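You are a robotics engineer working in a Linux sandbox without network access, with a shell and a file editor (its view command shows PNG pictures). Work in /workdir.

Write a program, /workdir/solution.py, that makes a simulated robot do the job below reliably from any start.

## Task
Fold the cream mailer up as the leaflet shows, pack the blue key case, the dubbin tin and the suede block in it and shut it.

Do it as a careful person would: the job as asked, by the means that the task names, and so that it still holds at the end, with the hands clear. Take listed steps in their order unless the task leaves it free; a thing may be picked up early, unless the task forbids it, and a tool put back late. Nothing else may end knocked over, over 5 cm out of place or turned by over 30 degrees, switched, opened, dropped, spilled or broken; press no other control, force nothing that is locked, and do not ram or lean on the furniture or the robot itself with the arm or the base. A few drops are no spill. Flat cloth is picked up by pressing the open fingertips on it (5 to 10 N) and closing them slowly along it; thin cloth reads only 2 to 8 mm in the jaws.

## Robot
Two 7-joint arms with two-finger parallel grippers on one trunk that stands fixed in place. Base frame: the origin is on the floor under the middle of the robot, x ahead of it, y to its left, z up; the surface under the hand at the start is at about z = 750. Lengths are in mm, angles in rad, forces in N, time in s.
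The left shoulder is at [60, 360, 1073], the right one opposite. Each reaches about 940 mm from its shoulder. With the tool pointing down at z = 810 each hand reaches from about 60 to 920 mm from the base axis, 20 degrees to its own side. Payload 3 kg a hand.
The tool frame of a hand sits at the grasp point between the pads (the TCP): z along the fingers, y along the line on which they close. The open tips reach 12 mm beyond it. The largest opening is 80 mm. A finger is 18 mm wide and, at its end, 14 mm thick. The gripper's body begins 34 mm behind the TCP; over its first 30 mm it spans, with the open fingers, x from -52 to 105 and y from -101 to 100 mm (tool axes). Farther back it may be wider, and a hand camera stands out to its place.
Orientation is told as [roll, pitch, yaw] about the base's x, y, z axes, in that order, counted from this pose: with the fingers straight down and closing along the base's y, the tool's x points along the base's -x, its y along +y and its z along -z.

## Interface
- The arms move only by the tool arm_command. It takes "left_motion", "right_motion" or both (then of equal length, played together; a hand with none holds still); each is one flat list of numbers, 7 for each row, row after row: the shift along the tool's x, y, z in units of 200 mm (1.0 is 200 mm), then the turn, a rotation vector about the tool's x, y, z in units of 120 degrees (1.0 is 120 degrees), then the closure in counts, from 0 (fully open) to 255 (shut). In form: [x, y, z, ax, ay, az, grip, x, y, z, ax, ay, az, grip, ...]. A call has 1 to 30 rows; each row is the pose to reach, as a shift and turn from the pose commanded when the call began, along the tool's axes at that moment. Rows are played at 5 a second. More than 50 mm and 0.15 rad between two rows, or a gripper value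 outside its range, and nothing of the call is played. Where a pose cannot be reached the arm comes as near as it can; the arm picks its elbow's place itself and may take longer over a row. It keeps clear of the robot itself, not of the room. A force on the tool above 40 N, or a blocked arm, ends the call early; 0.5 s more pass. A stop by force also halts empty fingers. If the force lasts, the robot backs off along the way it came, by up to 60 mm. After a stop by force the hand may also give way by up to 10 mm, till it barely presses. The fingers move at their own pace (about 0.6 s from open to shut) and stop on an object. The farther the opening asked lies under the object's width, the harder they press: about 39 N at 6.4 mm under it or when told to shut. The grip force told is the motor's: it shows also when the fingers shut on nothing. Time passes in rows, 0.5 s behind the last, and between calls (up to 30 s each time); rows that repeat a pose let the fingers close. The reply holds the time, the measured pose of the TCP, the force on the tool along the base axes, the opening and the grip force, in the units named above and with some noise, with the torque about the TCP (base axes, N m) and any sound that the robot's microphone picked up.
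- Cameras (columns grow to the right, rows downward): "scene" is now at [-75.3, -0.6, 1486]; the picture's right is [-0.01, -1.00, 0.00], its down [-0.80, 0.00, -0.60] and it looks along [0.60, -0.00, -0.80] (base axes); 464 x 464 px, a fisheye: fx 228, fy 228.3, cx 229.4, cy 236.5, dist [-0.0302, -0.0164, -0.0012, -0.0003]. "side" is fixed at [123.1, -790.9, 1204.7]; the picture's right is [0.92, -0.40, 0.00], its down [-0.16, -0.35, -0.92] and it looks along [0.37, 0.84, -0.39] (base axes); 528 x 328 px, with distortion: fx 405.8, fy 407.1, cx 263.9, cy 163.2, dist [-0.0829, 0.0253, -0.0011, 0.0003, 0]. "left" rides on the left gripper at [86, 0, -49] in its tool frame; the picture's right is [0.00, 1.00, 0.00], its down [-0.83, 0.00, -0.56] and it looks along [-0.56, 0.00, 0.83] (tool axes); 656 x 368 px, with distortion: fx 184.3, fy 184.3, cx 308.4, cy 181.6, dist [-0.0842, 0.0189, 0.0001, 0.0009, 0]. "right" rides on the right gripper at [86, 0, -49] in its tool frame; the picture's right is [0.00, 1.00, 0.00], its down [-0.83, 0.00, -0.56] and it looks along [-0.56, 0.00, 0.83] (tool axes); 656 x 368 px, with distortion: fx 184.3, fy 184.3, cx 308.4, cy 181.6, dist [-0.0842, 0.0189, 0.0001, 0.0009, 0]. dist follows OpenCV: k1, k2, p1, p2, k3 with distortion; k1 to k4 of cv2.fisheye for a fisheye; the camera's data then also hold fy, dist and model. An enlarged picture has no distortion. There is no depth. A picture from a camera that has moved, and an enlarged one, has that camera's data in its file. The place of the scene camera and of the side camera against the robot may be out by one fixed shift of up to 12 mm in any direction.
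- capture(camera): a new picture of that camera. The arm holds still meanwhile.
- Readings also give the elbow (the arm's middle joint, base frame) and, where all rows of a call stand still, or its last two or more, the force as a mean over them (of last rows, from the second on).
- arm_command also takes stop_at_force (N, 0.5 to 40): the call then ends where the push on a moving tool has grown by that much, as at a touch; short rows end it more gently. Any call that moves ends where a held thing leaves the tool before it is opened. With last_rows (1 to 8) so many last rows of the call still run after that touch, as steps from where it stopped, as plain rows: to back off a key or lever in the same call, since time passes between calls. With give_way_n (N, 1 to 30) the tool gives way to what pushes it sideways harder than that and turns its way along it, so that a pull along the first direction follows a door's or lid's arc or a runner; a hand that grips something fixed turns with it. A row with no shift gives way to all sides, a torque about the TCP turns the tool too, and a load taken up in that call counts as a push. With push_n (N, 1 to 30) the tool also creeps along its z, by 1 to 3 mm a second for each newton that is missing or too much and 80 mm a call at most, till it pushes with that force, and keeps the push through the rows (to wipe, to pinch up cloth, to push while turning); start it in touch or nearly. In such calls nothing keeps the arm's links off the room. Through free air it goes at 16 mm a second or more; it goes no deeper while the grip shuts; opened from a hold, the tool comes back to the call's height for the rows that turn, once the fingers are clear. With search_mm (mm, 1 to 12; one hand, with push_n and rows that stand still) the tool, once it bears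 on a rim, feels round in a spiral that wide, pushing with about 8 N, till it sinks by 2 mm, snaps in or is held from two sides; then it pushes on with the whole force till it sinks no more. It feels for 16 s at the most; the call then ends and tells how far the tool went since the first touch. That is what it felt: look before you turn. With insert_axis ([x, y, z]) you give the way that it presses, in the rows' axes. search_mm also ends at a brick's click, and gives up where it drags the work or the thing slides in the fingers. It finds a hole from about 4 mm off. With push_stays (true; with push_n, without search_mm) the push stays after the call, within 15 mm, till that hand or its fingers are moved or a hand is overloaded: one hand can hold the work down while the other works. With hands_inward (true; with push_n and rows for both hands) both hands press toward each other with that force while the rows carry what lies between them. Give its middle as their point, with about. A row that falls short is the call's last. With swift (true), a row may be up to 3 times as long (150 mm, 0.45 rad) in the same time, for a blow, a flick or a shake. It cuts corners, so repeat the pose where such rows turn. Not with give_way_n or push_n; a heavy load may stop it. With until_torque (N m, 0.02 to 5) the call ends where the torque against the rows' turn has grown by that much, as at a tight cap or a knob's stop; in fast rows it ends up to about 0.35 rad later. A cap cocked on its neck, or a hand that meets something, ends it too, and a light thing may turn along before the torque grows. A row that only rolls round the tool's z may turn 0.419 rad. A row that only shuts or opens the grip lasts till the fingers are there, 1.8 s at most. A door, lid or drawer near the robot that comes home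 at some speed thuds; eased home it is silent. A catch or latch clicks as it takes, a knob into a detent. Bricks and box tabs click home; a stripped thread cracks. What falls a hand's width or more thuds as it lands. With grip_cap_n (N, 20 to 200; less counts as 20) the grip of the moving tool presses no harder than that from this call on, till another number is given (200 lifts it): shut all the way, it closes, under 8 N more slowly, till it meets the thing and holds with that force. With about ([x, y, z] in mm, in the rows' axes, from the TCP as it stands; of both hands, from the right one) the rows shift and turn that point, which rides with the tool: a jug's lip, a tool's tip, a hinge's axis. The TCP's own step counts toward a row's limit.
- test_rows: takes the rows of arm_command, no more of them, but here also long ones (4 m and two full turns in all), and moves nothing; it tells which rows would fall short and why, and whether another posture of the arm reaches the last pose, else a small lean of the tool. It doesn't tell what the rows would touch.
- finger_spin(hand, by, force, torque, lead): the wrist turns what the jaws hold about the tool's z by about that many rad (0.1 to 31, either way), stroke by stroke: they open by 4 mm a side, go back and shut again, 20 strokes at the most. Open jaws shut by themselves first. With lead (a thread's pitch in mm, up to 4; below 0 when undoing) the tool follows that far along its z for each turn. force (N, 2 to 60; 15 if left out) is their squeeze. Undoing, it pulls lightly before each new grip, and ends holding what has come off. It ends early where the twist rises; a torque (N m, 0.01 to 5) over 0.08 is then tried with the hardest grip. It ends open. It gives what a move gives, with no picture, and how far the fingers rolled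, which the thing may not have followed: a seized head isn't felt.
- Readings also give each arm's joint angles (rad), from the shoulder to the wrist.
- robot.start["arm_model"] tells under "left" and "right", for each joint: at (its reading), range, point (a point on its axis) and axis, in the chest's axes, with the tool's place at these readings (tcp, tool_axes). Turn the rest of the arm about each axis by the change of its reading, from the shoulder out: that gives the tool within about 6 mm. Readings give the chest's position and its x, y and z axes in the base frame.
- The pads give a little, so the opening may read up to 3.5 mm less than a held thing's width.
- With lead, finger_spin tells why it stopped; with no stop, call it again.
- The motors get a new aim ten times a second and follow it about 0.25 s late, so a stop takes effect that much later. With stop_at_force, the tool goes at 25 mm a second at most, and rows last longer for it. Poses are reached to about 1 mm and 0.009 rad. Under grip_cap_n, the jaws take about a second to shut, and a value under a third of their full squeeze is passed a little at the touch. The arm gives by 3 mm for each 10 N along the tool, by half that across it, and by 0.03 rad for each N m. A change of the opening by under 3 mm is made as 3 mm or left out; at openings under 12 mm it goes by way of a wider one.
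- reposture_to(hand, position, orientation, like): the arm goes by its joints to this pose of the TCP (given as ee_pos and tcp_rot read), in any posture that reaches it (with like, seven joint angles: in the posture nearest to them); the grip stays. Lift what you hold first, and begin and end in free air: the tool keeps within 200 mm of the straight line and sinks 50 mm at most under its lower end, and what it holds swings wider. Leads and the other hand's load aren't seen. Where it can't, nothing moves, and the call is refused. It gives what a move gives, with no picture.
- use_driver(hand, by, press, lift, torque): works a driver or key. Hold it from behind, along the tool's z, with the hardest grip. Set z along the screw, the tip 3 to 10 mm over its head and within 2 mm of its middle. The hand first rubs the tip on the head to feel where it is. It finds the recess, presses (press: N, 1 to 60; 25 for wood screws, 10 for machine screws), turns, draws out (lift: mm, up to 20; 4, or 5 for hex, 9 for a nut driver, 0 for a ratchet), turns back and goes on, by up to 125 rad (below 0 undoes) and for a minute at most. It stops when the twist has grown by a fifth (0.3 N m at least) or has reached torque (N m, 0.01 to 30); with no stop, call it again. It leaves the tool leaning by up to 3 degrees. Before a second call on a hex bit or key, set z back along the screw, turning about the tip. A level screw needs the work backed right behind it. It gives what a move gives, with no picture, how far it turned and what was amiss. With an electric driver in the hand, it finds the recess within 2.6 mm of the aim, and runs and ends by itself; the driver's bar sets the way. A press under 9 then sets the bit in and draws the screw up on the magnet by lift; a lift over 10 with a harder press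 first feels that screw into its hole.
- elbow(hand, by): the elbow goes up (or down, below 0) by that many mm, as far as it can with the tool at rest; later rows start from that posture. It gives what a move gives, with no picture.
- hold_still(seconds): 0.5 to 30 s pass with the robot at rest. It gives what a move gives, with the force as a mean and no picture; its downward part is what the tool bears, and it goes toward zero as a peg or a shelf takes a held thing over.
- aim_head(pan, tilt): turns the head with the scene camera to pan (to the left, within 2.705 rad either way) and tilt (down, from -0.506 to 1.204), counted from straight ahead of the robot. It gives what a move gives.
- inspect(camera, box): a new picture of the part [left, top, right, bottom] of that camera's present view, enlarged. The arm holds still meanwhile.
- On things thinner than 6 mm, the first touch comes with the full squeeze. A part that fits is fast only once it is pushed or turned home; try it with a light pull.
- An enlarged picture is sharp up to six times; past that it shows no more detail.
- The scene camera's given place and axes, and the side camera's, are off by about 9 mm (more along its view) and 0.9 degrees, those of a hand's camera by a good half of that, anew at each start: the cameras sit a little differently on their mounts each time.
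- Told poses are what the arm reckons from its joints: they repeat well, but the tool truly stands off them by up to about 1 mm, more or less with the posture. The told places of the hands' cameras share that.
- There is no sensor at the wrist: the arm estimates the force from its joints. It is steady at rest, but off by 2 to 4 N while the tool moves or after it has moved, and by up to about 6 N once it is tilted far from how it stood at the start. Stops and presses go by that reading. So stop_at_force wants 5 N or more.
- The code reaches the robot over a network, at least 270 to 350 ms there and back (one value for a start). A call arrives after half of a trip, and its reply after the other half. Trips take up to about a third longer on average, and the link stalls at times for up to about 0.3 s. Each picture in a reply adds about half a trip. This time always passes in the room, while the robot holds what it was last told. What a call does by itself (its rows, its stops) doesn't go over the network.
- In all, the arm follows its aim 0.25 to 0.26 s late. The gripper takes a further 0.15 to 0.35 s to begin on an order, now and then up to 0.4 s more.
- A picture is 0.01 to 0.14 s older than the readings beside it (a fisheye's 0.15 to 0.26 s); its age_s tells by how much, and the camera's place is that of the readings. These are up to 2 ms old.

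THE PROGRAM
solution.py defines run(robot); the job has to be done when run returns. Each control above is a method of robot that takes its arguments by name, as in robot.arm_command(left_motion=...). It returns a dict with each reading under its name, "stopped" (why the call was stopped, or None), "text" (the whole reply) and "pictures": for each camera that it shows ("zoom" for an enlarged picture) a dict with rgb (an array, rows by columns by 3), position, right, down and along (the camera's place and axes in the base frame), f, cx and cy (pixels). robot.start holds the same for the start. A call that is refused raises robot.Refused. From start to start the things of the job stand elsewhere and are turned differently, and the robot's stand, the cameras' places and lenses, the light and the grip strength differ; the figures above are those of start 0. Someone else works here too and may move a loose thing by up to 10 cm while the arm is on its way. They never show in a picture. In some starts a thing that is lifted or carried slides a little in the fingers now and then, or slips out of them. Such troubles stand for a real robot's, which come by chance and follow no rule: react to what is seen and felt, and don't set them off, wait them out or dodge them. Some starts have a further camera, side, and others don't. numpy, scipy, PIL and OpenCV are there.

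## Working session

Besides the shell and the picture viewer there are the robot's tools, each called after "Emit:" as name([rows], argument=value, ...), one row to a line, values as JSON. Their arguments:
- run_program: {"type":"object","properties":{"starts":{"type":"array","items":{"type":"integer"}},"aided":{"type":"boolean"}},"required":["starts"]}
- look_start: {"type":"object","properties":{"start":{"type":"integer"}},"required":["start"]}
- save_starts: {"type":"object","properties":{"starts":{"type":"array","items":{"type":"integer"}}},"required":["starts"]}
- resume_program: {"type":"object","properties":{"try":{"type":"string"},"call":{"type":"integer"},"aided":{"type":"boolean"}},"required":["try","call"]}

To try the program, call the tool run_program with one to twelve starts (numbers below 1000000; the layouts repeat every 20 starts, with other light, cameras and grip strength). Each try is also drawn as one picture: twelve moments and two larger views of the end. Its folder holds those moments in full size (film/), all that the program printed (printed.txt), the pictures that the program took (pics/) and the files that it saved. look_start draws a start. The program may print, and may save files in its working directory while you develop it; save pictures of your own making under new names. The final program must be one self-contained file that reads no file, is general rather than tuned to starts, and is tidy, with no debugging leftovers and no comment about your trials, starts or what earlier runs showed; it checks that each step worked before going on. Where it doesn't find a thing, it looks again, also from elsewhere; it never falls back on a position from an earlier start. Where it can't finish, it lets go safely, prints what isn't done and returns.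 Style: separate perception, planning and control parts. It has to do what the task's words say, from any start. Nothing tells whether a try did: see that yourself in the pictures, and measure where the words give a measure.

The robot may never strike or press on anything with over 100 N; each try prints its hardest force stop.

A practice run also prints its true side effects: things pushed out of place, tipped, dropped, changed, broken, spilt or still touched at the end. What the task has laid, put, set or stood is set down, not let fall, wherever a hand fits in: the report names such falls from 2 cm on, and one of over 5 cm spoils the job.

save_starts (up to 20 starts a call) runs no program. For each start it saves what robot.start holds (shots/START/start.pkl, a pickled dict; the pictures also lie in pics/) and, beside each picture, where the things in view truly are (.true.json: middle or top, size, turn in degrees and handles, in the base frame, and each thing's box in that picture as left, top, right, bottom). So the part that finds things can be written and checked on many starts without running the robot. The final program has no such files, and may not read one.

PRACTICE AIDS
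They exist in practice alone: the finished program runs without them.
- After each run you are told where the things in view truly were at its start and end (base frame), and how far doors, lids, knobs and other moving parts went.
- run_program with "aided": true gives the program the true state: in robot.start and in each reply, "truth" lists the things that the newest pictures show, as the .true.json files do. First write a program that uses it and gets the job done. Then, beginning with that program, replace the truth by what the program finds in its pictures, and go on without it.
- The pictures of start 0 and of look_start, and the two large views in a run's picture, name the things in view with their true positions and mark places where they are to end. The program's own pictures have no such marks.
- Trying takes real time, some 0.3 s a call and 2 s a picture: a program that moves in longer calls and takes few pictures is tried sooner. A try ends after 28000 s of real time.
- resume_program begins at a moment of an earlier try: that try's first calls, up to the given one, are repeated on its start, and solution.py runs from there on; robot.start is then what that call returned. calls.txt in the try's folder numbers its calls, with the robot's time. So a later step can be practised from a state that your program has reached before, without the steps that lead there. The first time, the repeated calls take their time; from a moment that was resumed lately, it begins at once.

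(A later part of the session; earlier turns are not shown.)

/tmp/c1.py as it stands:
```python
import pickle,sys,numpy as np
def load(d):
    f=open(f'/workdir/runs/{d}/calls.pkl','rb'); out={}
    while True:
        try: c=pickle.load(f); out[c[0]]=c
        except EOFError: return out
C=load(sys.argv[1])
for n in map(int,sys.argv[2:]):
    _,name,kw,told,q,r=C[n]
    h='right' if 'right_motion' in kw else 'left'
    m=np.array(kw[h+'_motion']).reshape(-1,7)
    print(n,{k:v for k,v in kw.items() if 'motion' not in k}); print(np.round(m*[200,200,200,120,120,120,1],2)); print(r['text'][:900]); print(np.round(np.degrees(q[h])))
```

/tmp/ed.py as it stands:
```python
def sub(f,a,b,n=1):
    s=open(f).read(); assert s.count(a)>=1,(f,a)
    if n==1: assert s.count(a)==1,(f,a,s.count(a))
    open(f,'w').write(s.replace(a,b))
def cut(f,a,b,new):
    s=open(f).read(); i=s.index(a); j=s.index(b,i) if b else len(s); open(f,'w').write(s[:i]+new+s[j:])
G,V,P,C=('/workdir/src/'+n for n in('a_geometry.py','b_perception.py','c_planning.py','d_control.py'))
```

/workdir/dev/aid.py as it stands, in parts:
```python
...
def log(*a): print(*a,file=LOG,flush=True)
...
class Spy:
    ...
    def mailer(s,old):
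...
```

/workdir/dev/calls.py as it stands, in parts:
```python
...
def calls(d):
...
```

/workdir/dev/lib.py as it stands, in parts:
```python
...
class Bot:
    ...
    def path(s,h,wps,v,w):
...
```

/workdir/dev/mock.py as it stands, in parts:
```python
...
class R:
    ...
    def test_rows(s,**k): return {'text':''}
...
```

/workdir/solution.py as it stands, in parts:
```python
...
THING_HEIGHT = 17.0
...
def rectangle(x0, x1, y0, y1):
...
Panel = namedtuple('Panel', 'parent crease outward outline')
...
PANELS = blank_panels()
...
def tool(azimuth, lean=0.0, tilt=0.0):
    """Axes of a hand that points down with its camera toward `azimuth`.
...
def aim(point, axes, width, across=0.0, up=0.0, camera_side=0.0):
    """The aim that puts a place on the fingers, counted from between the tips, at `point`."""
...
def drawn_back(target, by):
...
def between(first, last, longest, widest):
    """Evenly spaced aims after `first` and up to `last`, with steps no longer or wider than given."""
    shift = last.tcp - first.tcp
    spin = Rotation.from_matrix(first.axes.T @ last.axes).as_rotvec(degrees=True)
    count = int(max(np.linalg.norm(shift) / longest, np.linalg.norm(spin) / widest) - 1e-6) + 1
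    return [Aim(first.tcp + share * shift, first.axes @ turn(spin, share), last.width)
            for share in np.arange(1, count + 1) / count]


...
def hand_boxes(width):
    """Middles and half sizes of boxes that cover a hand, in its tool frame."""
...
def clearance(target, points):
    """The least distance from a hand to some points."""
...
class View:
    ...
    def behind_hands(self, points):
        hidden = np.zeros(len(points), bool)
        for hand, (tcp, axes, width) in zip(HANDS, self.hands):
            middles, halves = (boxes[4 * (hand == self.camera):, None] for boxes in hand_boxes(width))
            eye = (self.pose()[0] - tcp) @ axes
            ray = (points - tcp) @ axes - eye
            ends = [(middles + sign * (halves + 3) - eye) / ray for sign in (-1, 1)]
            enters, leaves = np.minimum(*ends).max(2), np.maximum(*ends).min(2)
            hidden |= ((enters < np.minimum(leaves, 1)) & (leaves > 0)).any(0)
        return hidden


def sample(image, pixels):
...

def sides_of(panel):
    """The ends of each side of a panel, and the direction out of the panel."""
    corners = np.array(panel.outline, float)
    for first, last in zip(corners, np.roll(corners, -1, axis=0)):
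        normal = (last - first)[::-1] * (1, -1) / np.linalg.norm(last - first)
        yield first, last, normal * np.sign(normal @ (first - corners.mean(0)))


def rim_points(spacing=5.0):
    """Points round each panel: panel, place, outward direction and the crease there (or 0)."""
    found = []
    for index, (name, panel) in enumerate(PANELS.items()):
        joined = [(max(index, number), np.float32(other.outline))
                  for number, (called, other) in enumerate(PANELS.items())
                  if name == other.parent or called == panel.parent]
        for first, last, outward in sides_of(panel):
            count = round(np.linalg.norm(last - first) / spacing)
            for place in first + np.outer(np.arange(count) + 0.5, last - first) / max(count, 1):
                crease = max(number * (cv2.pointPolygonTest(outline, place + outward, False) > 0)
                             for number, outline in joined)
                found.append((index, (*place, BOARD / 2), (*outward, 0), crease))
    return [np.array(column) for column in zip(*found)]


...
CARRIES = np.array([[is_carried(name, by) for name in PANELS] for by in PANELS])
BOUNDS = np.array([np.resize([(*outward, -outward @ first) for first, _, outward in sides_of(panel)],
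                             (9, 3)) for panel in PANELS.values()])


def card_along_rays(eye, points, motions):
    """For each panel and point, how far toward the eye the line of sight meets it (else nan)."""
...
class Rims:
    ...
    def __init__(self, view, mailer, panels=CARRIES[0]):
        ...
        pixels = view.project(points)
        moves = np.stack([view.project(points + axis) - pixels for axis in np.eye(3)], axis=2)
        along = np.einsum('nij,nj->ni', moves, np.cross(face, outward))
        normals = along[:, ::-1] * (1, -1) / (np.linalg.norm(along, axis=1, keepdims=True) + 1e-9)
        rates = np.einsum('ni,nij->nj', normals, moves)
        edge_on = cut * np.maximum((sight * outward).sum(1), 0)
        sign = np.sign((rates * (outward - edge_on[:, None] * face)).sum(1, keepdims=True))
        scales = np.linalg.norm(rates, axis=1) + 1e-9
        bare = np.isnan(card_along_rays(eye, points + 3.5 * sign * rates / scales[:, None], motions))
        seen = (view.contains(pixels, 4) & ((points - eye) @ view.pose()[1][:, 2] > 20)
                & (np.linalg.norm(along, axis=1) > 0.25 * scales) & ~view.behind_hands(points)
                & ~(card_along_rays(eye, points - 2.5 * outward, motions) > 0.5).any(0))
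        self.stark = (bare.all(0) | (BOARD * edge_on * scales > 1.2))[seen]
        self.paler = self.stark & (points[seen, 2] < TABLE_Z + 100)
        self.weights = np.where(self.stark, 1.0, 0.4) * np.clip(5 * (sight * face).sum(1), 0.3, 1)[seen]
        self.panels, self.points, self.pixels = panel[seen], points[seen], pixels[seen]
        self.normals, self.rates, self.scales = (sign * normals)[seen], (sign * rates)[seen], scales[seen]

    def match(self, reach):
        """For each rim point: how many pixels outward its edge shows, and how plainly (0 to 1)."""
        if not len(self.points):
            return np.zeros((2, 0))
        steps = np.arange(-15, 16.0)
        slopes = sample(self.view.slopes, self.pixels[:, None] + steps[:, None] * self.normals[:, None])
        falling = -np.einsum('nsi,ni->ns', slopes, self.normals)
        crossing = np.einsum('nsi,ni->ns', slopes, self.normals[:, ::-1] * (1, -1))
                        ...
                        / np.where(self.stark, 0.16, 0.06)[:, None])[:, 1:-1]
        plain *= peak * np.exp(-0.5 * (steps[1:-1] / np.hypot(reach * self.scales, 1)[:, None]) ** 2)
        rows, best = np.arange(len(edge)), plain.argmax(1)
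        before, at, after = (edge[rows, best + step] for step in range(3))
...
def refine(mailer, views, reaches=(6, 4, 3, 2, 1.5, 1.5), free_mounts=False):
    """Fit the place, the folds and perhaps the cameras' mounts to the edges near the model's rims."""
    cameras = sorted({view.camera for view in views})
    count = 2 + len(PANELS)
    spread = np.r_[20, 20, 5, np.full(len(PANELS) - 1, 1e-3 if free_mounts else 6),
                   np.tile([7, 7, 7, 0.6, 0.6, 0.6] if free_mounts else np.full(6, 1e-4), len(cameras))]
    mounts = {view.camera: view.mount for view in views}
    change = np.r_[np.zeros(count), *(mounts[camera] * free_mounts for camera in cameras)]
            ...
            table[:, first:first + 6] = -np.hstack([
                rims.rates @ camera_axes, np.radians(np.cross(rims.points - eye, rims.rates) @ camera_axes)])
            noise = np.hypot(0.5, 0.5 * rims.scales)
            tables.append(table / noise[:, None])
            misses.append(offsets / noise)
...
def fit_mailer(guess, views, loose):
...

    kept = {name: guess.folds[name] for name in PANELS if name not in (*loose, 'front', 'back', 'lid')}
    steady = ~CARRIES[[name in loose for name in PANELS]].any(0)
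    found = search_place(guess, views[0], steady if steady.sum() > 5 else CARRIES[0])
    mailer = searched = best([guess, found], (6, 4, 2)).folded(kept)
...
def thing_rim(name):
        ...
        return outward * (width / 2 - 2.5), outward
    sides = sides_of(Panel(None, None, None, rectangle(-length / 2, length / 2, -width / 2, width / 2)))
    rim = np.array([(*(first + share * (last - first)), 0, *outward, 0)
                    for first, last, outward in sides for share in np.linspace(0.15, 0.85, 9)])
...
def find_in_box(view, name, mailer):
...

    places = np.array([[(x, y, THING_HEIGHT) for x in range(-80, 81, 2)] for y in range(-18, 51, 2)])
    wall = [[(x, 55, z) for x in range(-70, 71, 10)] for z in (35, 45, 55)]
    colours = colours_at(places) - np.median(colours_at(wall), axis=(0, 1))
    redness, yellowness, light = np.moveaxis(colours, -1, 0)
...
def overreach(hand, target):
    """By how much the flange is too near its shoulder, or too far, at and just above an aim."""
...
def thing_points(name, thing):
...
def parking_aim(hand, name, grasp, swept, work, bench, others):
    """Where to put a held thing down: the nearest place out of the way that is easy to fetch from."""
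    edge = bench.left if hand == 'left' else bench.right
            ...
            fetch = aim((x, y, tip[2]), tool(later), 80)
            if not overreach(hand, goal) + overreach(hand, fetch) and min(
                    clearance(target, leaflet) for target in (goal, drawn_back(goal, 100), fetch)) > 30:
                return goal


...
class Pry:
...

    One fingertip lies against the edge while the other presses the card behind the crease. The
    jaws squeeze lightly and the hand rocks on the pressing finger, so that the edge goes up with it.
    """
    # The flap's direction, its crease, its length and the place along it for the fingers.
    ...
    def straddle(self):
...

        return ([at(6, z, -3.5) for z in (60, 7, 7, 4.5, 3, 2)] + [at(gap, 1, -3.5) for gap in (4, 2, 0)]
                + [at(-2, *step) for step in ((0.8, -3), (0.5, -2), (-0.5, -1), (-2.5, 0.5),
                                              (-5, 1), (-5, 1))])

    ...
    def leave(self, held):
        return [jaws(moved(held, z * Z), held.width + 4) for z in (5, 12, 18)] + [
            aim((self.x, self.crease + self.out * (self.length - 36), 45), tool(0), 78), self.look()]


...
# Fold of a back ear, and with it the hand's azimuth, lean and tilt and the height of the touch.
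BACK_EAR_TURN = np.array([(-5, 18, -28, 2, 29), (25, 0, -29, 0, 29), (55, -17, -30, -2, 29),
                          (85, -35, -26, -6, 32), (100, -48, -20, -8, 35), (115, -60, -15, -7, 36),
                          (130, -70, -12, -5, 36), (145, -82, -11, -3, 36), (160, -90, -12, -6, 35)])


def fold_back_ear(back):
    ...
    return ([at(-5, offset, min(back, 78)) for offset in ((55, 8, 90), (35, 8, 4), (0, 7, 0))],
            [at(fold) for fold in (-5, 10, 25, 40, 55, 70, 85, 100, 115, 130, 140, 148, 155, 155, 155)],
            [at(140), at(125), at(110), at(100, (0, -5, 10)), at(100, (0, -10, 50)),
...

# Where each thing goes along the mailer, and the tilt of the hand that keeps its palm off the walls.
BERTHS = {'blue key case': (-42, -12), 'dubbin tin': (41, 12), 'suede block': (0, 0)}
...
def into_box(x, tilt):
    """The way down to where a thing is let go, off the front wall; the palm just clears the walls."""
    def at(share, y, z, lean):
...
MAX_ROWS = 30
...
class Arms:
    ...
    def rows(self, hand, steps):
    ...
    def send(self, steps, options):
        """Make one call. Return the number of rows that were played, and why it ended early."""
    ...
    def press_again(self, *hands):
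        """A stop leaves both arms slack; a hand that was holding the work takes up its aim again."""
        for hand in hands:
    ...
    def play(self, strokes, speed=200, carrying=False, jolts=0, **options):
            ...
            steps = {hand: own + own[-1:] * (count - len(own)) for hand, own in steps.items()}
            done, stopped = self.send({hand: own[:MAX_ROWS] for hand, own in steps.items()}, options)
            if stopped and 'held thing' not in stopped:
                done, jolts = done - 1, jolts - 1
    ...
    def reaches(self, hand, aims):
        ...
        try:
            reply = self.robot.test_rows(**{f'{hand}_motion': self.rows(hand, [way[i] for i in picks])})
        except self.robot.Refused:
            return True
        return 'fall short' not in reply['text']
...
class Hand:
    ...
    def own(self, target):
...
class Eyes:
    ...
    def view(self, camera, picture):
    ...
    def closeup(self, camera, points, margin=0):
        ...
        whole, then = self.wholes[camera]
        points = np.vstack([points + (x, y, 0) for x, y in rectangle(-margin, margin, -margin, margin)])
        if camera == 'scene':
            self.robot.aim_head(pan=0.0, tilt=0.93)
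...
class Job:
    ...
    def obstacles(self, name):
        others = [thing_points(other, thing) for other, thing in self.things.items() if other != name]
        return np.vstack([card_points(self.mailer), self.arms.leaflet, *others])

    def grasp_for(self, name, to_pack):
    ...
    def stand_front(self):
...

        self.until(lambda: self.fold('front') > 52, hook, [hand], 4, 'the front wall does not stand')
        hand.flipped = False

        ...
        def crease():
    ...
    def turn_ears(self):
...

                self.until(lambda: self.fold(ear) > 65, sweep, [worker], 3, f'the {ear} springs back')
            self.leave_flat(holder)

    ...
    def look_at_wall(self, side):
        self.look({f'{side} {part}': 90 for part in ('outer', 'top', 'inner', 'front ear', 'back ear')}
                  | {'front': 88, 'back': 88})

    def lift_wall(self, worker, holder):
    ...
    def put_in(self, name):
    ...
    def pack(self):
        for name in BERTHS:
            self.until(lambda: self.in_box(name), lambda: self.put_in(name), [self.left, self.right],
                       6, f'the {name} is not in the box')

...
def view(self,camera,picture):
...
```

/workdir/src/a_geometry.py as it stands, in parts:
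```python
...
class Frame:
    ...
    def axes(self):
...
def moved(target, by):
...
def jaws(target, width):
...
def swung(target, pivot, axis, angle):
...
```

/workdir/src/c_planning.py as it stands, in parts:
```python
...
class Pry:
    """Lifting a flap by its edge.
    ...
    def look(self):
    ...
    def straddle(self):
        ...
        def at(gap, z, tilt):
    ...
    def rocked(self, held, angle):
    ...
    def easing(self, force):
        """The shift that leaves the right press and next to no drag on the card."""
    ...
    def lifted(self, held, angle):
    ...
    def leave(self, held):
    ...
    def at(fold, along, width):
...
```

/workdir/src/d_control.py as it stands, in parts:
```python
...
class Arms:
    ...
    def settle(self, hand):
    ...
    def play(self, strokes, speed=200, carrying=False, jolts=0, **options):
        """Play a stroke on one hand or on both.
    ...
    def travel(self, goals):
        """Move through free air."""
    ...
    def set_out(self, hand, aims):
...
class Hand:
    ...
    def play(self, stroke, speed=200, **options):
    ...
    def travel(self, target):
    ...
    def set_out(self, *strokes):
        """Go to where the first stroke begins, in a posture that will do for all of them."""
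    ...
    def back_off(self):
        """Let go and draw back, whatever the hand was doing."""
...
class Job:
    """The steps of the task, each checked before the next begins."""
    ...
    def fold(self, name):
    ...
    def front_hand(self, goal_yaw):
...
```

```bash
cd /workdir; cat > dev/x_pry3.py <<'EOF'

def trial(job,hand,below,press):
    pry=Pry('front',job.fold('front')); pry.PRESS=press
    rd=lambda k: job.arms.reading[hand.name+'_'+k]
    def tq(): return (np.array(rd('wrist_torque'))@job.arms.at(hand.name).axes)[0]
    def lev():
        m=hand.measured; b=pry.out*m.axes[2,1]*(m.width+14)
        return b,(0.0 if -0.25<b-below<0.2 else min(0.5,np.degrees((b-below)/(m.width+14))))
    t0=tq()
    hand.play(pry.straddle(),grip_cap_n=200)
    for _ in range(5):
        rock,shift=lev()[1],pry.easing(hand.force)
        if not rock and np.abs(shift/(0.5,0.5,0.9)).max()<1: break
        hand.play([moved(pry.rocked(hand.held,rock),shift)]*2)
    out='b=%.2f f=%.0f tq=%.2f(%.2f)'%(lev()[0],hand.push,tq(),t0)
    try:
        held=jaws(hand.held,hand.width); width=held.width-4
        hand.play([jaws(moved(held,-0.05*row*Z),width) for row in range(1,5)],grip_cap_n=20)
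        out+=' g=%.0f'%hand.grip
        stiffness=np.clip(hand.grip/max(hand.width-width,1),1.5,4); closing=(pry.SQUEEZE-hand.grip)/stiffness
        width-=max(closing,3.05) if closing>1.5 else 0
        hand.play([jaws(pry.lifted(held,a),width) for a in (2,5,8,8)])
        out+=' g=%.0f F=%s'%(hand.grip,SPY.fresh.get('front',{}).get('now'))
        hand.play(pry.leave(jaws(hand.held,hand.width)),grip_cap_n=200); job.arms.settle(hand.name)
    except Blocked as e:
        out+=' BLOCKED '+str(e)[:18]; hand.back_off()
    return out
VAR=[(1.7,26),(1.1,26),(0.6,26),(1.7,21),(1.1,21)]
def stand_front(self):
    hand=self.front_hand(self.mailer.yaw)
    for rep in range(4):
        for v in VAR:
            pry=Pry('front',0)
            if rep==0 and v==VAR[0]: hand.set_out([pry.look()],pry.straddle(),[pry.lifted(pry.straddle()[-1],34)])
            else: hand.travel(pry.look())
            self.look(cameras=(hand.name,))
            try: res=trial(self,hand,*v)
            except Blocked as e:
                res='EARLY '+str(e)[:40]; hand.back_off()
            log('TRIAL',v,res,'at %.0f'%self.mailer.x)
Job.stand_front=stand_front
EOF
python3 build.py dev nosave from=062_start99:2 last=3 extra=dev/x_pry3.py
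```

```text
resume 062_start99 call 40
2465 lines
```

Emit:
resume_program(try="062_start99", call=40, aided=true)

```text
start 99: the program ran to its end; ended at 445 s after 191 calls; force stops 13, the hardest at 40 N; side effects: none; picture: runs/063_start99/film.png
truly, at the start (base frame, mm): cream mailer middle [535.0, 36.0, 751.0], turned 82.0 degrees; blue key case middle [578.0, 333.0, 758.0], turned 136.0 degrees; cream mailer inside top [531.0, 37.0, 753.0], turned 82.0 degrees; dubbin tin middle [569.0, -248.0, 758.0], turned 47.0 degrees; suede block middle [737.0, -216.0, 758.0], turned -137.0 degrees; cream mailer right inner wall middle [560.0, 226.0, 751.0], turned to 0.0 degrees (shut 90.0, open 0.0); cream mailer right wall top middle [555.0, 193.0, 751.0], turned to 0.0 degrees (shut 90.0, open 0.0); cream mailer right outer wall middle [551.0, 159.0, 751.0], turned to -0.0 degrees (shut 90.0, open 0.0); cream mailer right back ear middle [465.0, 162.0, 751.0], turned to 0.0 degrees (shut 90.0, open 0.0); cream mailer right front ear middle [635.0, 139.0, 751.0], turned to -0.0 degrees (shut 90.0, open 0.0); cream mailer left inner wall middle [510.0, -153.0, 751.0], turned to 0.0 degrees (shut 90.0, open 0.0); cream mailer right lid wing middle [377.0, 163.0, 751.0], turned to 0.0 degrees (shut 90.0, open 0.0); cream mailer left wall top middle [514.0, -120.0, 751.0], turned to 0.0 degrees (shut 90.0, open 0.0); cream mailer left front ear middle [605.0, -89.0, 751.0], turned to -0.0 degrees (shut 90.0, open 0.0); cream mailer left outer wall middle [518.0, -86.0, 751.0], turned to -0.0 degrees (shut 90.0, open 0.0); cream mailer back wall middle [448.0, 48.0, 751.0], turned to -0.0 degrees (shut 90.0, open 0.0)
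truly, at the end (base frame, mm): cream mailer middle [415.0, 51.0, 752.0], turned 81.0 degrees; blue key case middle [578.0, 333.0, 758.0], turned 136.0 degrees; cream mailer inside top [411.0, 52.0, 753.0], turned 81.0 degrees; dubbin tin middle [568.0, -302.0, 758.0], turned 64.0 degrees; suede block middle [739.0, -278.0, 758.0], turned -180.0 degrees; cream mailer front wall middle [500.0, 38.0, 752.0], turned to 0.9 degrees (shut 90.0, open 0.0); cream mailer right front ear middle [517.0, 152.0, 752.0], turned to 0.5 degrees (shut 90.0, open 0.0); cream mailer right outer wall middle [434.0, 174.0, 752.0], turned to 0.2 degrees (shut 90.0, open 0.0); cream mailer left front ear middle [482.0, -75.0, 752.0], turned to 0.1 degrees (shut 90.0, open 0.0); cream mailer left outer wall middle [396.0, -71.0, 752.0], turned to 0.6 degrees (shut 90.0, open 0.0); cream mailer back wall middle [329.0, 65.0, 751.0], turned to -0.2 degrees (shut 90.0, open 0.0); cream mailer right wall top middle [439.0, 207.0, 752.0], turned to -0.1 degrees (shut 90.0, open 0.0); cream mailer right back ear middle [347.0, 178.0, 752.0], turned to 0.1 degrees (shut 90.0, open 0.0); cream mailer left wall top middle [391.0, -105.0, 752.0], turned to -0.3 degrees (shut 90.0, open 0.0); cream mailer right inner wall middle [444.0, 240.0, 752.0], turned to -0.0 degrees (shut 90.0, open 0.0); cream mailer left back ear middle [313.0, -49.0, 752.0], turned to 0.5 degrees (shut 90.0, open 0.0)
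truly, parts that move: cream mailer right inner wall turns from 90 (shut) to 0 (open) degrees: 0 at the start, -0.1 to 0 on the way, -0 at the end; cream mailer right wall top turns from 90 (shut) to 0 (open) degrees: 0 at the start, -0.1 to 0 on the way, -0.1 at the end; cream mailer right outer wall turns from 90 (shut) to 0 (open) degrees: -0 at the start, -0 to 0.3 on the way, 0.2 at the end; cream mailer right back ear turns from 90 (shut) to 0 (open) degrees: 0 at the start, 0 to 0.1 on the way, 0.1 at the end; cream mailer right front ear turns from 90 (shut) to 0 (open) degrees: -0 at the start, -0 to 0.5 on the way, 0.5 at the end; cream mailer left inner wall turns from 90 (shut) to 0 (open) degrees: 0 at the start, -0.3 to 0 on the way, -0.3 at the end; cream mailer right lid wing turns from 90 (shut) to 0 (open) degrees: 0 at the start, 0 to 0 on the way, 0 at the end; cream mailer left wall top turns from 90 (shut) to 0 (open) degrees: 0 at the start, -0.3 to 0 on the way, -0.3 at the end
OK 444 s, real 693 s
```

```bash
cd /workdir; grep TRIAL runs/063_start99/log.txt | sort -s -k2,3
```

```text
TRIAL (0.6, 26) b=0.63 f=25 tq=-0.76(0.36) g=12 g=0 F=0.1 at 521
TRIAL (0.6, 26) b=0.36 f=26 tq=-1.07(0.17) BLOCKED stopped in row 2 ( at 495
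TRIAL (0.6, 26) b=0.45 f=26 tq=-1.00(-0.00) BLOCKED stopped in row 2 ( at 469
TRIAL (0.6, 26) b=0.36 f=26 tq=-0.95(0.16) g=16 g=0 F=0.3 at 430
TRIAL (1.1, 21) b=0.63 f=22 tq=0.86(-0.07) g=1 BLOCKED stopped in row 3 ( at 513
TRIAL (1.1, 21) b=1.08 f=22 tq=-0.66(0.23) g=14 g=11 F=10.4 at 482
TRIAL (1.1, 21) b=1.08 f=21 tq=-0.57(-0.02) g=13 g=0 F=0.6 at 452
TRIAL (1.1, 21) b=1.08 f=20 tq=-0.60(0.40) g=2 g=0 F=0.9 at 418
TRIAL (1.1, 26) b=1.08 f=26 tq=-0.99(0.10) BLOCKED stopped in row 2 ( at 527
TRIAL (1.1, 26) b=1.08 f=24 tq=-0.85(0.10) g=12 g=9 F=10.2 BLOCKED stopped in row 3 ( at 501
TRIAL (1.1, 26) b=1.26 f=25 tq=-0.85(0.08) BLOCKED stopped in row 3 ( at 476
TRIAL (1.1, 26) b=1.26 f=26 tq=-0.84(0.24) BLOCKED stopped in row 1 ( at 439
TRIAL (1.7, 21) b=1.71 f=20 tq=-0.51(0.16) g=10 g=9 F=10.2 at 517
TRIAL (1.7, 21) b=1.71 f=20 tq=-0.90(0.10) BLOCKED stopped in row 3 ( at 489
TRIAL (1.7, 21) b=1.52 f=20 tq=-0.62(0.17) BLOCKED stopped in row 1 ( at 460
TRIAL (1.7, 21) b=1.38 f=20 tq=-0.87(0.17) BLOCKED stopped in row 2 ( at 427
TRIAL (1.7, 26) b=1.70 f=25 tq=-0.81(0.35) BLOCKED stopped in row 1 ( at 535
TRIAL (1.7, 26) b=1.71 f=26 tq=-1.04(0.39) BLOCKED stopped in row 2 ( at 510
TRIAL (1.7, 26) b=1.93 f=25 tq=-0.80(0.35) g=16 g=14 F=10.4 at 478
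TRIAL (1.7, 26) b=1.52 f=25 tq=-0.83(0.16) BLOCKED stopped in row 1 ( at 449
```

```bash
cd /workdir; python3 - <<'EOF'
s=open('dev/x_pry3.py').read()
s=s.replace("def trial(job,hand,below,press):\n    pry=Pry('front',job.fold('front')); pry.PRESS=press",
"def trial(job,hand,x,yaw,lean,cap):\n    below=1.7; pry=Pry('front',job.fold('front')); pry.x=x")
s=s.replace("hand.play(pry.straddle(),grip_cap_n=200)","piv=np.array([x,-116.8,2]); hand.play([swung(swung(a,piv,Z,yaw),piv,Y,lean) for a in pry.straddle()],grip_cap_n=cap)")
s=s[:s.index('VAR=')]+'''VAR=[(-35,0,0,20),(0,0,0,200),(-35,4,0,200),(-35,0,3,200),(35,0,0,200)]
def stand_front(self):
    hand=self.front_hand(self.mailer.yaw)
    for rep in range(4):
        for v in VAR:
            pry=Pry('front',0)
            if rep==0 and v==VAR[0]: hand.set_out([pry.look()],pry.straddle(),[pry.lifted(pry.straddle()[-1],34)])
            else: hand.travel(pry.look())
            self.look(cameras=(hand.name,))
            try: res=trial(self,hand,*v)
            except Blocked as e:
                res='EARLY '+str(e)[:40]; hand.back_off()
            log('TRIAL',v,res,'at %.0f'%self.mailer.x)
Job.stand_front=stand_front
'''
open('dev/x_pry4.py','w').write(s)
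EOF
python3 build.py dev nosave from=062_start99:2 last=3 extra=dev/x_pry4.py
```

```text
resume 062_start99 call 40
2465 lines
```

Emit:
resume_program(try="062_start99", call=40, aided=true)

```text
start 99: the program ran to its end; ended at 441 s after 194 calls; force stops 16, the hardest at 40 N; side effects: none; picture: runs/064_start99/film.png
truly, at the start (base frame, mm): cream mailer middle [535.0, 36.0, 751.0], turned 82.0 degrees; blue key case middle [578.0, 333.0, 758.0], turned 136.0 degrees; cream mailer inside top [531.0, 37.0, 753.0], turned 82.0 degrees; dubbin tin middle [569.0, -248.0, 758.0], turned 47.0 degrees; suede block middle [737.0, -216.0, 758.0], turned -137.0 degrees; cream mailer right inner wall middle [560.0, 226.0, 751.0], turned to 0.0 degrees (shut 90.0, open 0.0); cream mailer right wall top middle [555.0, 193.0, 751.0], turned to 0.0 degrees (shut 90.0, open 0.0); cream mailer right outer wall middle [551.0, 159.0, 751.0], turned to -0.0 degrees (shut 90.0, open 0.0); cream mailer right back ear middle [465.0, 162.0, 751.0], turned to 0.0 degrees (shut 90.0, open 0.0); cream mailer right front ear middle [635.0, 139.0, 751.0], turned to -0.0 degrees (shut 90.0, open 0.0); cream mailer left inner wall middle [510.0, -153.0, 751.0], turned to 0.0 degrees (shut 90.0, open 0.0); cream mailer right lid wing middle [377.0, 163.0, 751.0], turned to 0.0 degrees (shut 90.0, open 0.0); cream mailer left wall top middle [514.0, -120.0, 751.0], turned to 0.0 degrees (shut 90.0, open 0.0); cream mailer left front ear middle [605.0, -89.0, 751.0], turned to -0.0 degrees (shut 90.0, open 0.0); cream mailer left outer wall middle [518.0, -86.0, 751.0], turned to -0.0 degrees (shut 90.0, open 0.0); cream mailer back wall middle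 [448.0, 48.0, 751.0], turned to -0.0 degrees (shut 90.0, open 0.0)
truly, at the end (base frame, mm): cream mailer middle [418.0, 46.0, 752.0], turned 84.0 degrees; blue key case middle [578.0, 333.0, 758.0], turned 136.0 degrees; cream mailer inside top [414.0, 47.0, 753.0], turned 84.0 degrees; dubbin tin middle [568.0, -302.0, 758.0], turned 64.0 degrees; suede block middle [739.0, -278.0, 758.0], turned -180.0 degrees; cream mailer front wall middle [505.0, 38.0, 752.0], turned to 0.3 degrees (shut 90.0, open 0.0); cream mailer right front ear middle [515.0, 152.0, 752.0], turned to 1.0 degrees (shut 90.0, open 0.0); cream mailer right outer wall middle [430.0, 170.0, 752.0], turned to 0.1 degrees (shut 90.0, open 0.0); cream mailer right wall top middle [434.0, 203.0, 752.0], turned to -0.1 degrees (shut 90.0, open 0.0); cream mailer left front ear middle [492.0, -77.0, 752.0], turned to 1.3 degrees (shut 90.0, open 0.0); cream mailer back wall middle [331.0, 55.0, 751.0], turned to -0.3 degrees (shut 90.0, open 0.0); cream mailer right inner wall middle [437.0, 236.0, 752.0], turned to -0.1 degrees (shut 90.0, open 0.0); cream mailer left outer wall middle [406.0, -77.0, 752.0], turned to 0.3 degrees (shut 90.0, open 0.0); cream mailer right back ear middle [344.0, 169.0, 752.0], turned to 0.3 degrees (shut 90.0, open 0.0); cream mailer left wall top middle [403.0, -111.0, 752.0], turned to -0.2 degrees (shut 90.0, open 0.0); cream mailer left back ear middle [322.0, -60.0, 752.0], turned to 0.4 degrees (shut 90.0, open 0.0)
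truly, parts that move: cream mailer right inner wall turns from 90 (shut) to 0 (open) degrees: 0 at the start, -0.1 to 0 on the way, -0.1 at the end; cream mailer right wall top turns from 90 (shut) to 0 (open) degrees: 0 at the start, -0.2 to 0 on the way, -0.1 at the end; cream mailer right outer wall turns from 90 (shut) to 0 (open) degrees: -0 at the start, -0 to 0.5 on the way, 0.1 at the end; cream mailer right back ear turns from 90 (shut) to 0 (open) degrees: 0 at the start, 0 to 0.3 on the way, 0.3 at the end; cream mailer right front ear turns from 90 (shut) to 0 (open) degrees: -0 at the start, -0 to 1.3 on the way, 1 at the end; cream mailer left inner wall turns from 90 (shut) to 0 (open) degrees: 0 at the start, -0.2 to 0 on the way, -0.2 at the end; cream mailer right lid wing turns from 90 (shut) to 0 (open) degrees: 0 at the start, 0 to 0.1 on the way, 0.1 at the end; cream mailer left wall top turns from 90 (shut) to 0 (open) degrees: 0 at the start, -0.2 to 0 on the way, -0.2 at the end
OK 441 s, real 657 s
```

```bash
cd /workdir; grep TRIAL runs/064_start99/log.txt | sort -s -k2,5
```

```text
TRIAL (-35, 0, 0, 20) b=1.61 f=26 tq=-0.81(0.35) BLOCKED stopped in row 1 ( at 535
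TRIAL (-35, 0, 0, 20) b=2.07 f=24 tq=-0.80(0.14) BLOCKED stopped in row 2 ( at 505
TRIAL (-35, 0, 0, 20) b=1.74 f=25 tq=-0.93(0.23) BLOCKED stopped in row 2 ( at 484
TRIAL (-35, 0, 0, 20) b=1.71 f=25 tq=-0.97(0.14) BLOCKED stopped in row 2 ( at 457
TRIAL (-35, 0, 3, 200) b=1.89 f=26 tq=-0.78(0.32) BLOCKED stopped in row 3 ( at 518
TRIAL (-35, 0, 3, 200) b=1.71 f=26 tq=-1.03(0.10) BLOCKED stopped in row 3 ( at 494
TRIAL (-35, 0, 3, 200) b=1.52 f=26 tq=-0.66(0.09) g=15 g=14 F=9.8 at 470
TRIAL (-35, 0, 3, 200) b=1.62 f=24 tq=-0.82(0.21) BLOCKED stopped in row 2 ( at 435
TRIAL (-35, 4, 0, 200) b=1.62 f=25 tq=-0.78(0.43) BLOCKED stopped in row 3 ( at 526
TRIAL (-35, 4, 0, 200) b=1.07 f=26 tq=1.15(0.22) g=0 BLOCKED stopped in row 3 ( at 497
TRIAL (-35, 4, 0, 200) b=1.53 f=27 tq=-0.77(0.02) g=12 g=10 F=9.9 at 475
TRIAL (-35, 4, 0, 200) b=1.71 f=26 tq=-1.00(0.32) BLOCKED stopped in row 1 ( at 443
TRIAL (0, 0, 0, 200) b=1.52 f=25 tq=-0.66(0.14) g=2 BLOCKED stopped in row 3 ( at 527
TRIAL (0, 0, 0, 200) b=1.71 f=26 tq=-0.90(0.18) g=1 g=0 F=0.3 at 497
TRIAL (0, 0, 0, 200) b=1.52 f=26 tq=-0.68(0.13) g=2 BLOCKED stopped in row 2 ( at 476
TRIAL (0, 0, 0, 200) b=1.62 f=26 tq=-0.96(0.24) g=2 BLOCKED stopped in row 2 ( at 447
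TRIAL (35, 0, 0, 200) b=1.88 f=26 tq=-0.83(0.17) BLOCKED stopped in row 2 ( at 510
TRIAL (35, 0, 0, 200) b=1.71 f=24 tq=-0.77(0.29) g=8 g=8 F=9.7 at 489
TRIAL (35, 0, 0, 200) b=1.52 f=25 tq=-0.98(0.27) BLOCKED stopped in row 3 ( at 464
TRIAL (35, 0, 0, 200) b=1.89 f=25 tq=-0.89(0.07) BLOCKED stopped in row 1 ( at 425
```

```bash
cd /workdir; cat > /tmp/c4.py <<'EOF'
exec(open('/tmp/c1.py').read().split('C=load')[0])
import glob,re,collections,os
T=collections.defaultdict(lambda:[0,0,0,0,''])
for d in sorted(glob.glob('/workdir/runs/0[45]*_start*')+glob.glob('/workdir/runs/06[012]_start*')):
    if not os.path.exists(d+'/calls.pkl') or not os.path.exists(d+'/log.txt'): continue
    steps={int(m[1]):int(m[2]) for m in re.finditer(r'STEP (\d+).*call (\d+)',open(d+'/log.txt').read())}
    d=d.split('/')[-1]; s=int(d.split('start')[1])
    try: C=load(d)
    except Exception: continue
    for n,c in C.items():
        if c[2].get('grip_cap_n')==20 and len(c[2].get('right_motion',c[2].get('left_motion')))<=28:
            k=2*(n>steps.get(3,1e9)); T[s%20][k]+=1; T[s%20][k+1]+=bool(c[5]['stopped'])
for l in sorted(T): print(l,T[l][:4])
EOF
python3 /tmp/c4.py; grep -m1 bench runs/062_start99/log.txt runs/062_start94/log.txt; grep -m1 calib runs/062_start99/log.txt runs/062_start94/log.txt
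```

```text
0 [6, 0, 7, 0]
1 [5, 0, 5, 0]
2 [7, 0, 5, 0]
3 [16, 0, 15, 0]
4 [19, 1, 6, 0]
5 [4, 0, 4, 0]
6 [7, 0, 7, 0]
7 [9, 0, 4, 0]
8 [4, 0, 9, 0]
9 [22, 2, 6, 0]
10 [5, 0, 2, 0]
11 [54, 5, 15, 0]
12 [3, 1, 2, 0]
13 [2, 0, 3, 0]
14 [39, 7, 7, 0]
15 [3, 0, 3, 0]
16 [7, 0, 3, 0]
17 [10, 1, 41, 0]
18 [29, 0, 4, 0]
19 [48, 16, 4, 0]
runs/062_start99/log.txt:   bench (358 -360 460 852 -111 818 319) near (430 0) far 490
runs/062_start94/log.txt:   bench (306 -412 408 809 -165 807 265) near (430 0) far 490
runs/062_start99/log.txt:   calib s0.85 at (534.5 36.6 82.6) err (0.3 0.2 0.4) 
runs/062_start94/log.txt:   calib s0.81 at (529.3 -0.8 66.4) err (-0.4 0.6 -0.3) 
```

View /workdir/runs/064_start99/film.png

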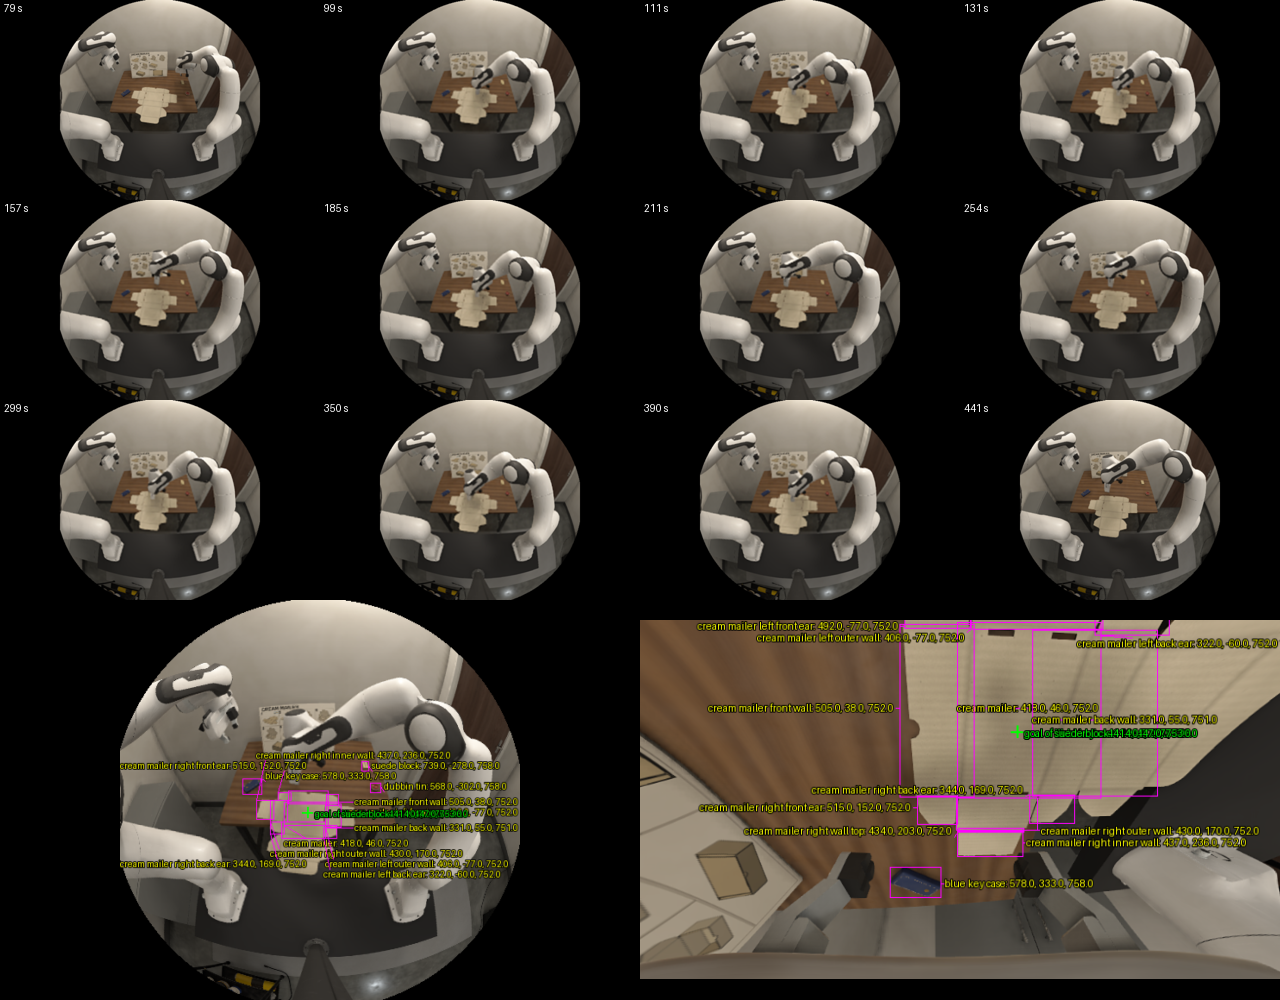

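```bash
cd /workdir; cat > /tmp/e2.py <<'EOF'
exec(open('/tmp/ed.py').read())
sub(G,'''"""Evenly spaced aims after `first` and up to `last`, with steps no longer or wider than given."""''','''"""Evenly spaced aims after `first` and up to `last`, no farther apart than given."""''')
sub(V,'''            middles, halves = (boxes[4 * (hand == self.camera):, None] for boxes in hand_boxes(width))
''','''            first = 4 if hand == self.camera else 0     # a hand's camera sees only its fingers
            middles, halves = (boxes[first:, None] for boxes in hand_boxes(width))
''')
sub(V,'''BOUNDS = np.array([np.resize([(*outward, -outward @ first) for first, _, outward in sides_of(panel)],
                             (9, 3)) for panel in PANELS.values()])''','''BOUNDS = np.array([
    np.resize([(*outward, -outward @ first) for first, _, outward in sides_of(panel)], (9, 3))
    for panel in PANELS.values()])''')
sub(V,'''        bare = np.isnan(card_along_rays(eye, points + 3.5 * sign * rates / scales[:, None], motions))
''','''        beyond = points + 3.5 * sign * rates / scales[:, None]
        bare = np.isnan(card_along_rays(eye, beyond, motions))
''')
sub(V,'''        self.weights = np.where(self.stark, 1.0, 0.4) * np.clip(5 * (sight * face).sum(1), 0.3, 1)[seen]
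''','''        facing = np.clip(5 * (sight * face).sum(1), 0.3, 1)
        self.weights = np.where(self.stark, 1.0, 0.4) * facing[seen]
''')
sub(V,'''        self.normals, self.rates, self.scales = (sign * normals)[seen], (sign * rates)[seen], scales[seen]
''','''        self.normals, self.rates = (sign * normals)[seen], (sign * rates)[seen]
        self.scales = scales[seen]
''')
sub(V,'''        slopes = sample(self.view.slopes, self.pixels[:, None] + steps[:, None] * self.normals[:, None])
''','''        across = self.pixels[:, None] + steps[:, None] * self.normals[:, None]
        slopes = sample(self.view.slopes, across)
''')
sub(V,'''        plain *= peak * np.exp(-0.5 * (steps[1:-1] / np.hypot(reach * self.scales, 1)[:, None]) ** 2)
''','''        spread = np.hypot(reach * self.scales, 1)[:, None]
        plain *= peak * np.exp(-0.5 * (steps[1:-1] / spread) ** 2)
''')
sub(V,'''"""Fit the place, the folds and perhaps the cameras' mounts to the edges near the model's rims."""''','''"""Fit the place, and the folds or the cameras' mounts, to the edges near the model's rims."""''')
sub(V,'''    spread = np.r_[20, 20, 5, np.full(len(PANELS) - 1, 1e-3 if free_mounts else 6),
                   np.tile([7, 7, 7, 0.6, 0.6, 0.6] if free_mounts else np.full(6, 1e-4), len(cameras))]
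''','''    mount_spread = [7, 7, 7, 0.6, 0.6, 0.6] if free_mounts else np.full(6, 1e-4)
    spread = np.r_[20, 20, 5, np.full(len(PANELS) - 1, 1e-3 if free_mounts else 6),
                   np.tile(mount_spread, len(cameras))]
''')
sub(V,'''                rims.rates @ camera_axes, np.radians(np.cross(rims.points - eye, rims.rates) @ camera_axes)])
''','''                rims.rates @ camera_axes,
                np.radians(np.cross(rims.points - eye, rims.rates) @ camera_axes)])
''')
sub(V,'''    kept = {name: guess.folds[name] for name in PANELS if name not in (*loose, 'front', 'back', 'lid')}
''','''    kept = {name: guess.folds[name] for name in PANELS
            if name not in (*loose, 'front', 'back', 'lid')}
''')
sub(V,'''    sides = sides_of(Panel(None, None, None, rectangle(-length / 2, length / 2, -width / 2, width / 2)))
''','''    sides = sides_of(rectangle(-length / 2, length / 2, -width / 2, width / 2))
''')
sub(V,'''def sides_of(panel):
    """The ends of each side of a panel, and the direction out of the panel."""
    corners = np.array(panel.outline, float)
''','''def sides_of(outline):
    """The ends of each side of a convex outline, and the direction out of it."""
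    corners = np.array(outline, float)
''')
sub(V,"for first, last, outward in sides_of(panel):","for first, last, outward in sides_of(panel.outline):")
sub(V,'''    np.resize([(*outward, -outward @ first) for first, _, outward in sides_of(panel)], (9, 3))
''','''    np.resize([(*out, -out @ first) for first, _, out in sides_of(panel.outline)], (9, 3))
''')
sub(V,'''    places = np.array([[(x, y, THING_HEIGHT) for x in range(-80, 81, 2)] for y in range(-18, 51, 2)])
''','''    places = np.array([[(x, y, THING_HEIGHT) for x in range(-80, 81, 2)]
                       for y in range(-18, 51, 2)])
''')
sub(P,'''"""Where to put a held thing down: the nearest place out of the way that is easy to fetch from."""''','''"""Where to put a held thing: the nearest place out of the way that is easy to fetch from."""''')
sub(P,'''            if not overreach(hand, goal) + overreach(hand, fetch) and min(
                    clearance(target, leaflet) for target in (goal, drawn_back(goal, 100), fetch)) > 30:
                return goal
''','''            if overreach(hand, goal) or overreach(hand, fetch):
                continue
            if all(clearance(each, leaflet) > 30 for each in (goal, drawn_back(goal, 100), fetch)):
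                return goal
''')
sub(P,'''    One fingertip lies against the edge while the other presses the card behind the crease. The
    jaws squeeze lightly and the hand rocks on the pressing finger, so that the edge goes up with it.
''','''    One fingertip lies against the edge while the other presses the card behind the crease. The
    jaws squeeze lightly and the hand rocks on the pressing finger, so that the edge goes up.
''')
sub(P,'''        return ([at(6, z, -3.5) for z in (60, 7, 7, 4.5, 3, 2)] + [at(gap, 1, -3.5) for gap in (4, 2, 0)]
''','''        return ([at(6, z, -3.5) for z in (60, 7, 7, 4.5, 3, 2)]
                + [at(gap, 1, -3.5) for gap in (4, 2, 0)]
''')
sub(P,'''        return [jaws(moved(held, z * Z), held.width + 4) for z in (5, 12, 18)] + [
            aim((self.x, self.crease + self.out * (self.length - 36), 45), tool(0), 78), self.look()]
''','''        rising = [jaws(moved(held, z * Z), held.width + 4) for z in (5, 12, 18)]
        above = aim((self.x, self.crease + self.out * (self.length - 36), 45), tool(0), 78)
        return rising + [above, self.look()]
''')
sub(P,'''BACK_EAR_TURN = np.array([(-5, 18, -28, 2, 29), (25, 0, -29, 0, 29), (55, -17, -30, -2, 29),
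                          (85, -35, -26, -6, 32), (100, -48, -20, -8, 35), (115, -60, -15, -7, 36),
                          (130, -70, -12, -5, 36), (145, -82, -11, -3, 36), (160, -90, -12, -6, 35)])
''','''BACK_EAR_TURN = np.array([
    (-5, 18, -28, 2, 29), (25, 0, -29, 0, 29), (55, -17, -30, -2, 29),
    (85, -35, -26, -6, 32), (100, -48, -20, -8, 35), (115, -60, -15, -7, 36),
    (130, -70, -12, -5, 36), (145, -82, -11, -3, 36), (160, -90, -12, -6, 35)])
''')
sub(P,"(-5, 10, 25, 40, 55, 70, 85, 100, 115, 130, 140, 148, 155, 155, 155)]","(*range(-5, 131, 15), 140, 148, 155, 155, 155)]")
sub(P,"# Where each thing goes along the mailer, and the tilt of the hand that keeps its palm off the walls.","# Where each thing goes along the mailer, and the hand's tilt that keeps its palm off the walls.")
sub(P,'''"""The way down to where a thing is let go, off the front wall; the palm just clears the walls."""''','''"""The way down to where a thing is let go, with the palm just clear of the walls."""''')
sub(C,'''"""A stop leaves both arms slack; a hand that was holding the work takes up its aim again."""''','''"""A stop leaves both arms slack; a hand that was holding the work takes up its aim."""''')
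sub(C,'''            done, stopped = self.send({hand: own[:MAX_ROWS] for hand, own in steps.items()}, options)
''','''            next_rows = {hand: own[:MAX_ROWS] for hand, own in steps.items()}
            done, stopped = self.send(next_rows, options)
''')
sub(C,'''        try:
            reply = self.robot.test_rows(**{f'{hand}_motion': self.rows(hand, [way[i] for i in picks])})
''','''        rows = self.rows(hand, [way[index] for index in picks])
        try:
            reply = self.robot.test_rows(**{f'{hand}_motion': rows})
''')
sub(C,'''        points = np.vstack([points + (x, y, 0) for x, y in rectangle(-margin, margin, -margin, margin)])
''','''        points = np.vstack([points + (x, y, 0) for x, y in product((-margin, margin), repeat=2)])
''')
sub(C,'''        others = [thing_points(other, thing) for other, thing in self.things.items() if other != name]
''','''        others = [thing_points(other, thing) for other, thing in self.things.items()
                  if other != name]
''')
sub(C,'''[hand], 4, 'the front wall does not stand')''','''[hand], 4,
                   'the front wall does not stand')''')
sub(C,'''[worker], 3, f'the {ear} springs back')''','''[worker], 3,
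                           f'the {ear} springs back')''')
sub(C,'''        self.look({f'{side} {part}': 90 for part in ('outer', 'top', 'inner', 'front ear', 'back ear')}
                  | {'front': 88, 'back': 88})
''','''        parts = ('outer', 'top', 'inner', 'front ear', 'back ear')
        self.look({f'{side} {part}': 90 for part in parts} | {'front': 88, 'back': 88})
''')
sub(C,'''lambda: self.put_in(name), [self.left, self.right],
                       6, f'the''','''lambda: self.put_in(name),
                       [self.left, self.right], 6, f'the''')
EOF
python3 /tmp/e2.py; awk 'length>100{print FILENAME":"FNR": "$0}' src/*.py; python3 build.py final; python3 - <<'EOF'
import ast,re,collections
s=open('/workdir/solution.py').read(); t=ast.parse(s)
names=collections.Counter(re.findall(r'[A-Za-z_]\w*',s))
for n in ast.walk(t):
    if isinstance(n,(ast.FunctionDef,ast.ClassDef)) and names[n.name]<2 and not n.name.startswith('__'): print('unused',n.name)
    if isinstance(n,ast.Name) and isinstance(n.ctx,ast.Store) and names[n.id]<2: print('unused var',n.id,n.lineno)
    if isinstance(n,ast.Attribute) and isinstance(n.ctx,ast.Store) and names[n.attr]<2: print('unused attr',n.attr,n.lineno)
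    if isinstance(n,ast.FunctionDef):
        used={m.id for m in ast.walk(n) if isinstance(m,ast.Name) and isinstance(m.ctx,ast.Load)}
        for a in n.args.args:
            if a.arg not in used and a.arg!='self': print('unused arg',n.name,a.arg)
        for m in ast.walk(n):
            if isinstance(m,ast.Name) and isinstance(m.ctx,ast.Store) and m.id not in used and m.id!='_': print('unused local',n.name,m.id)
for n in t.body:
    if isinstance(n,(ast.Import,ast.ImportFrom)):
        for a in n.names:
            if names[a.asname or a.name]<2: print('unused import',a.name)
EOF
```

```text
2322 lines
```

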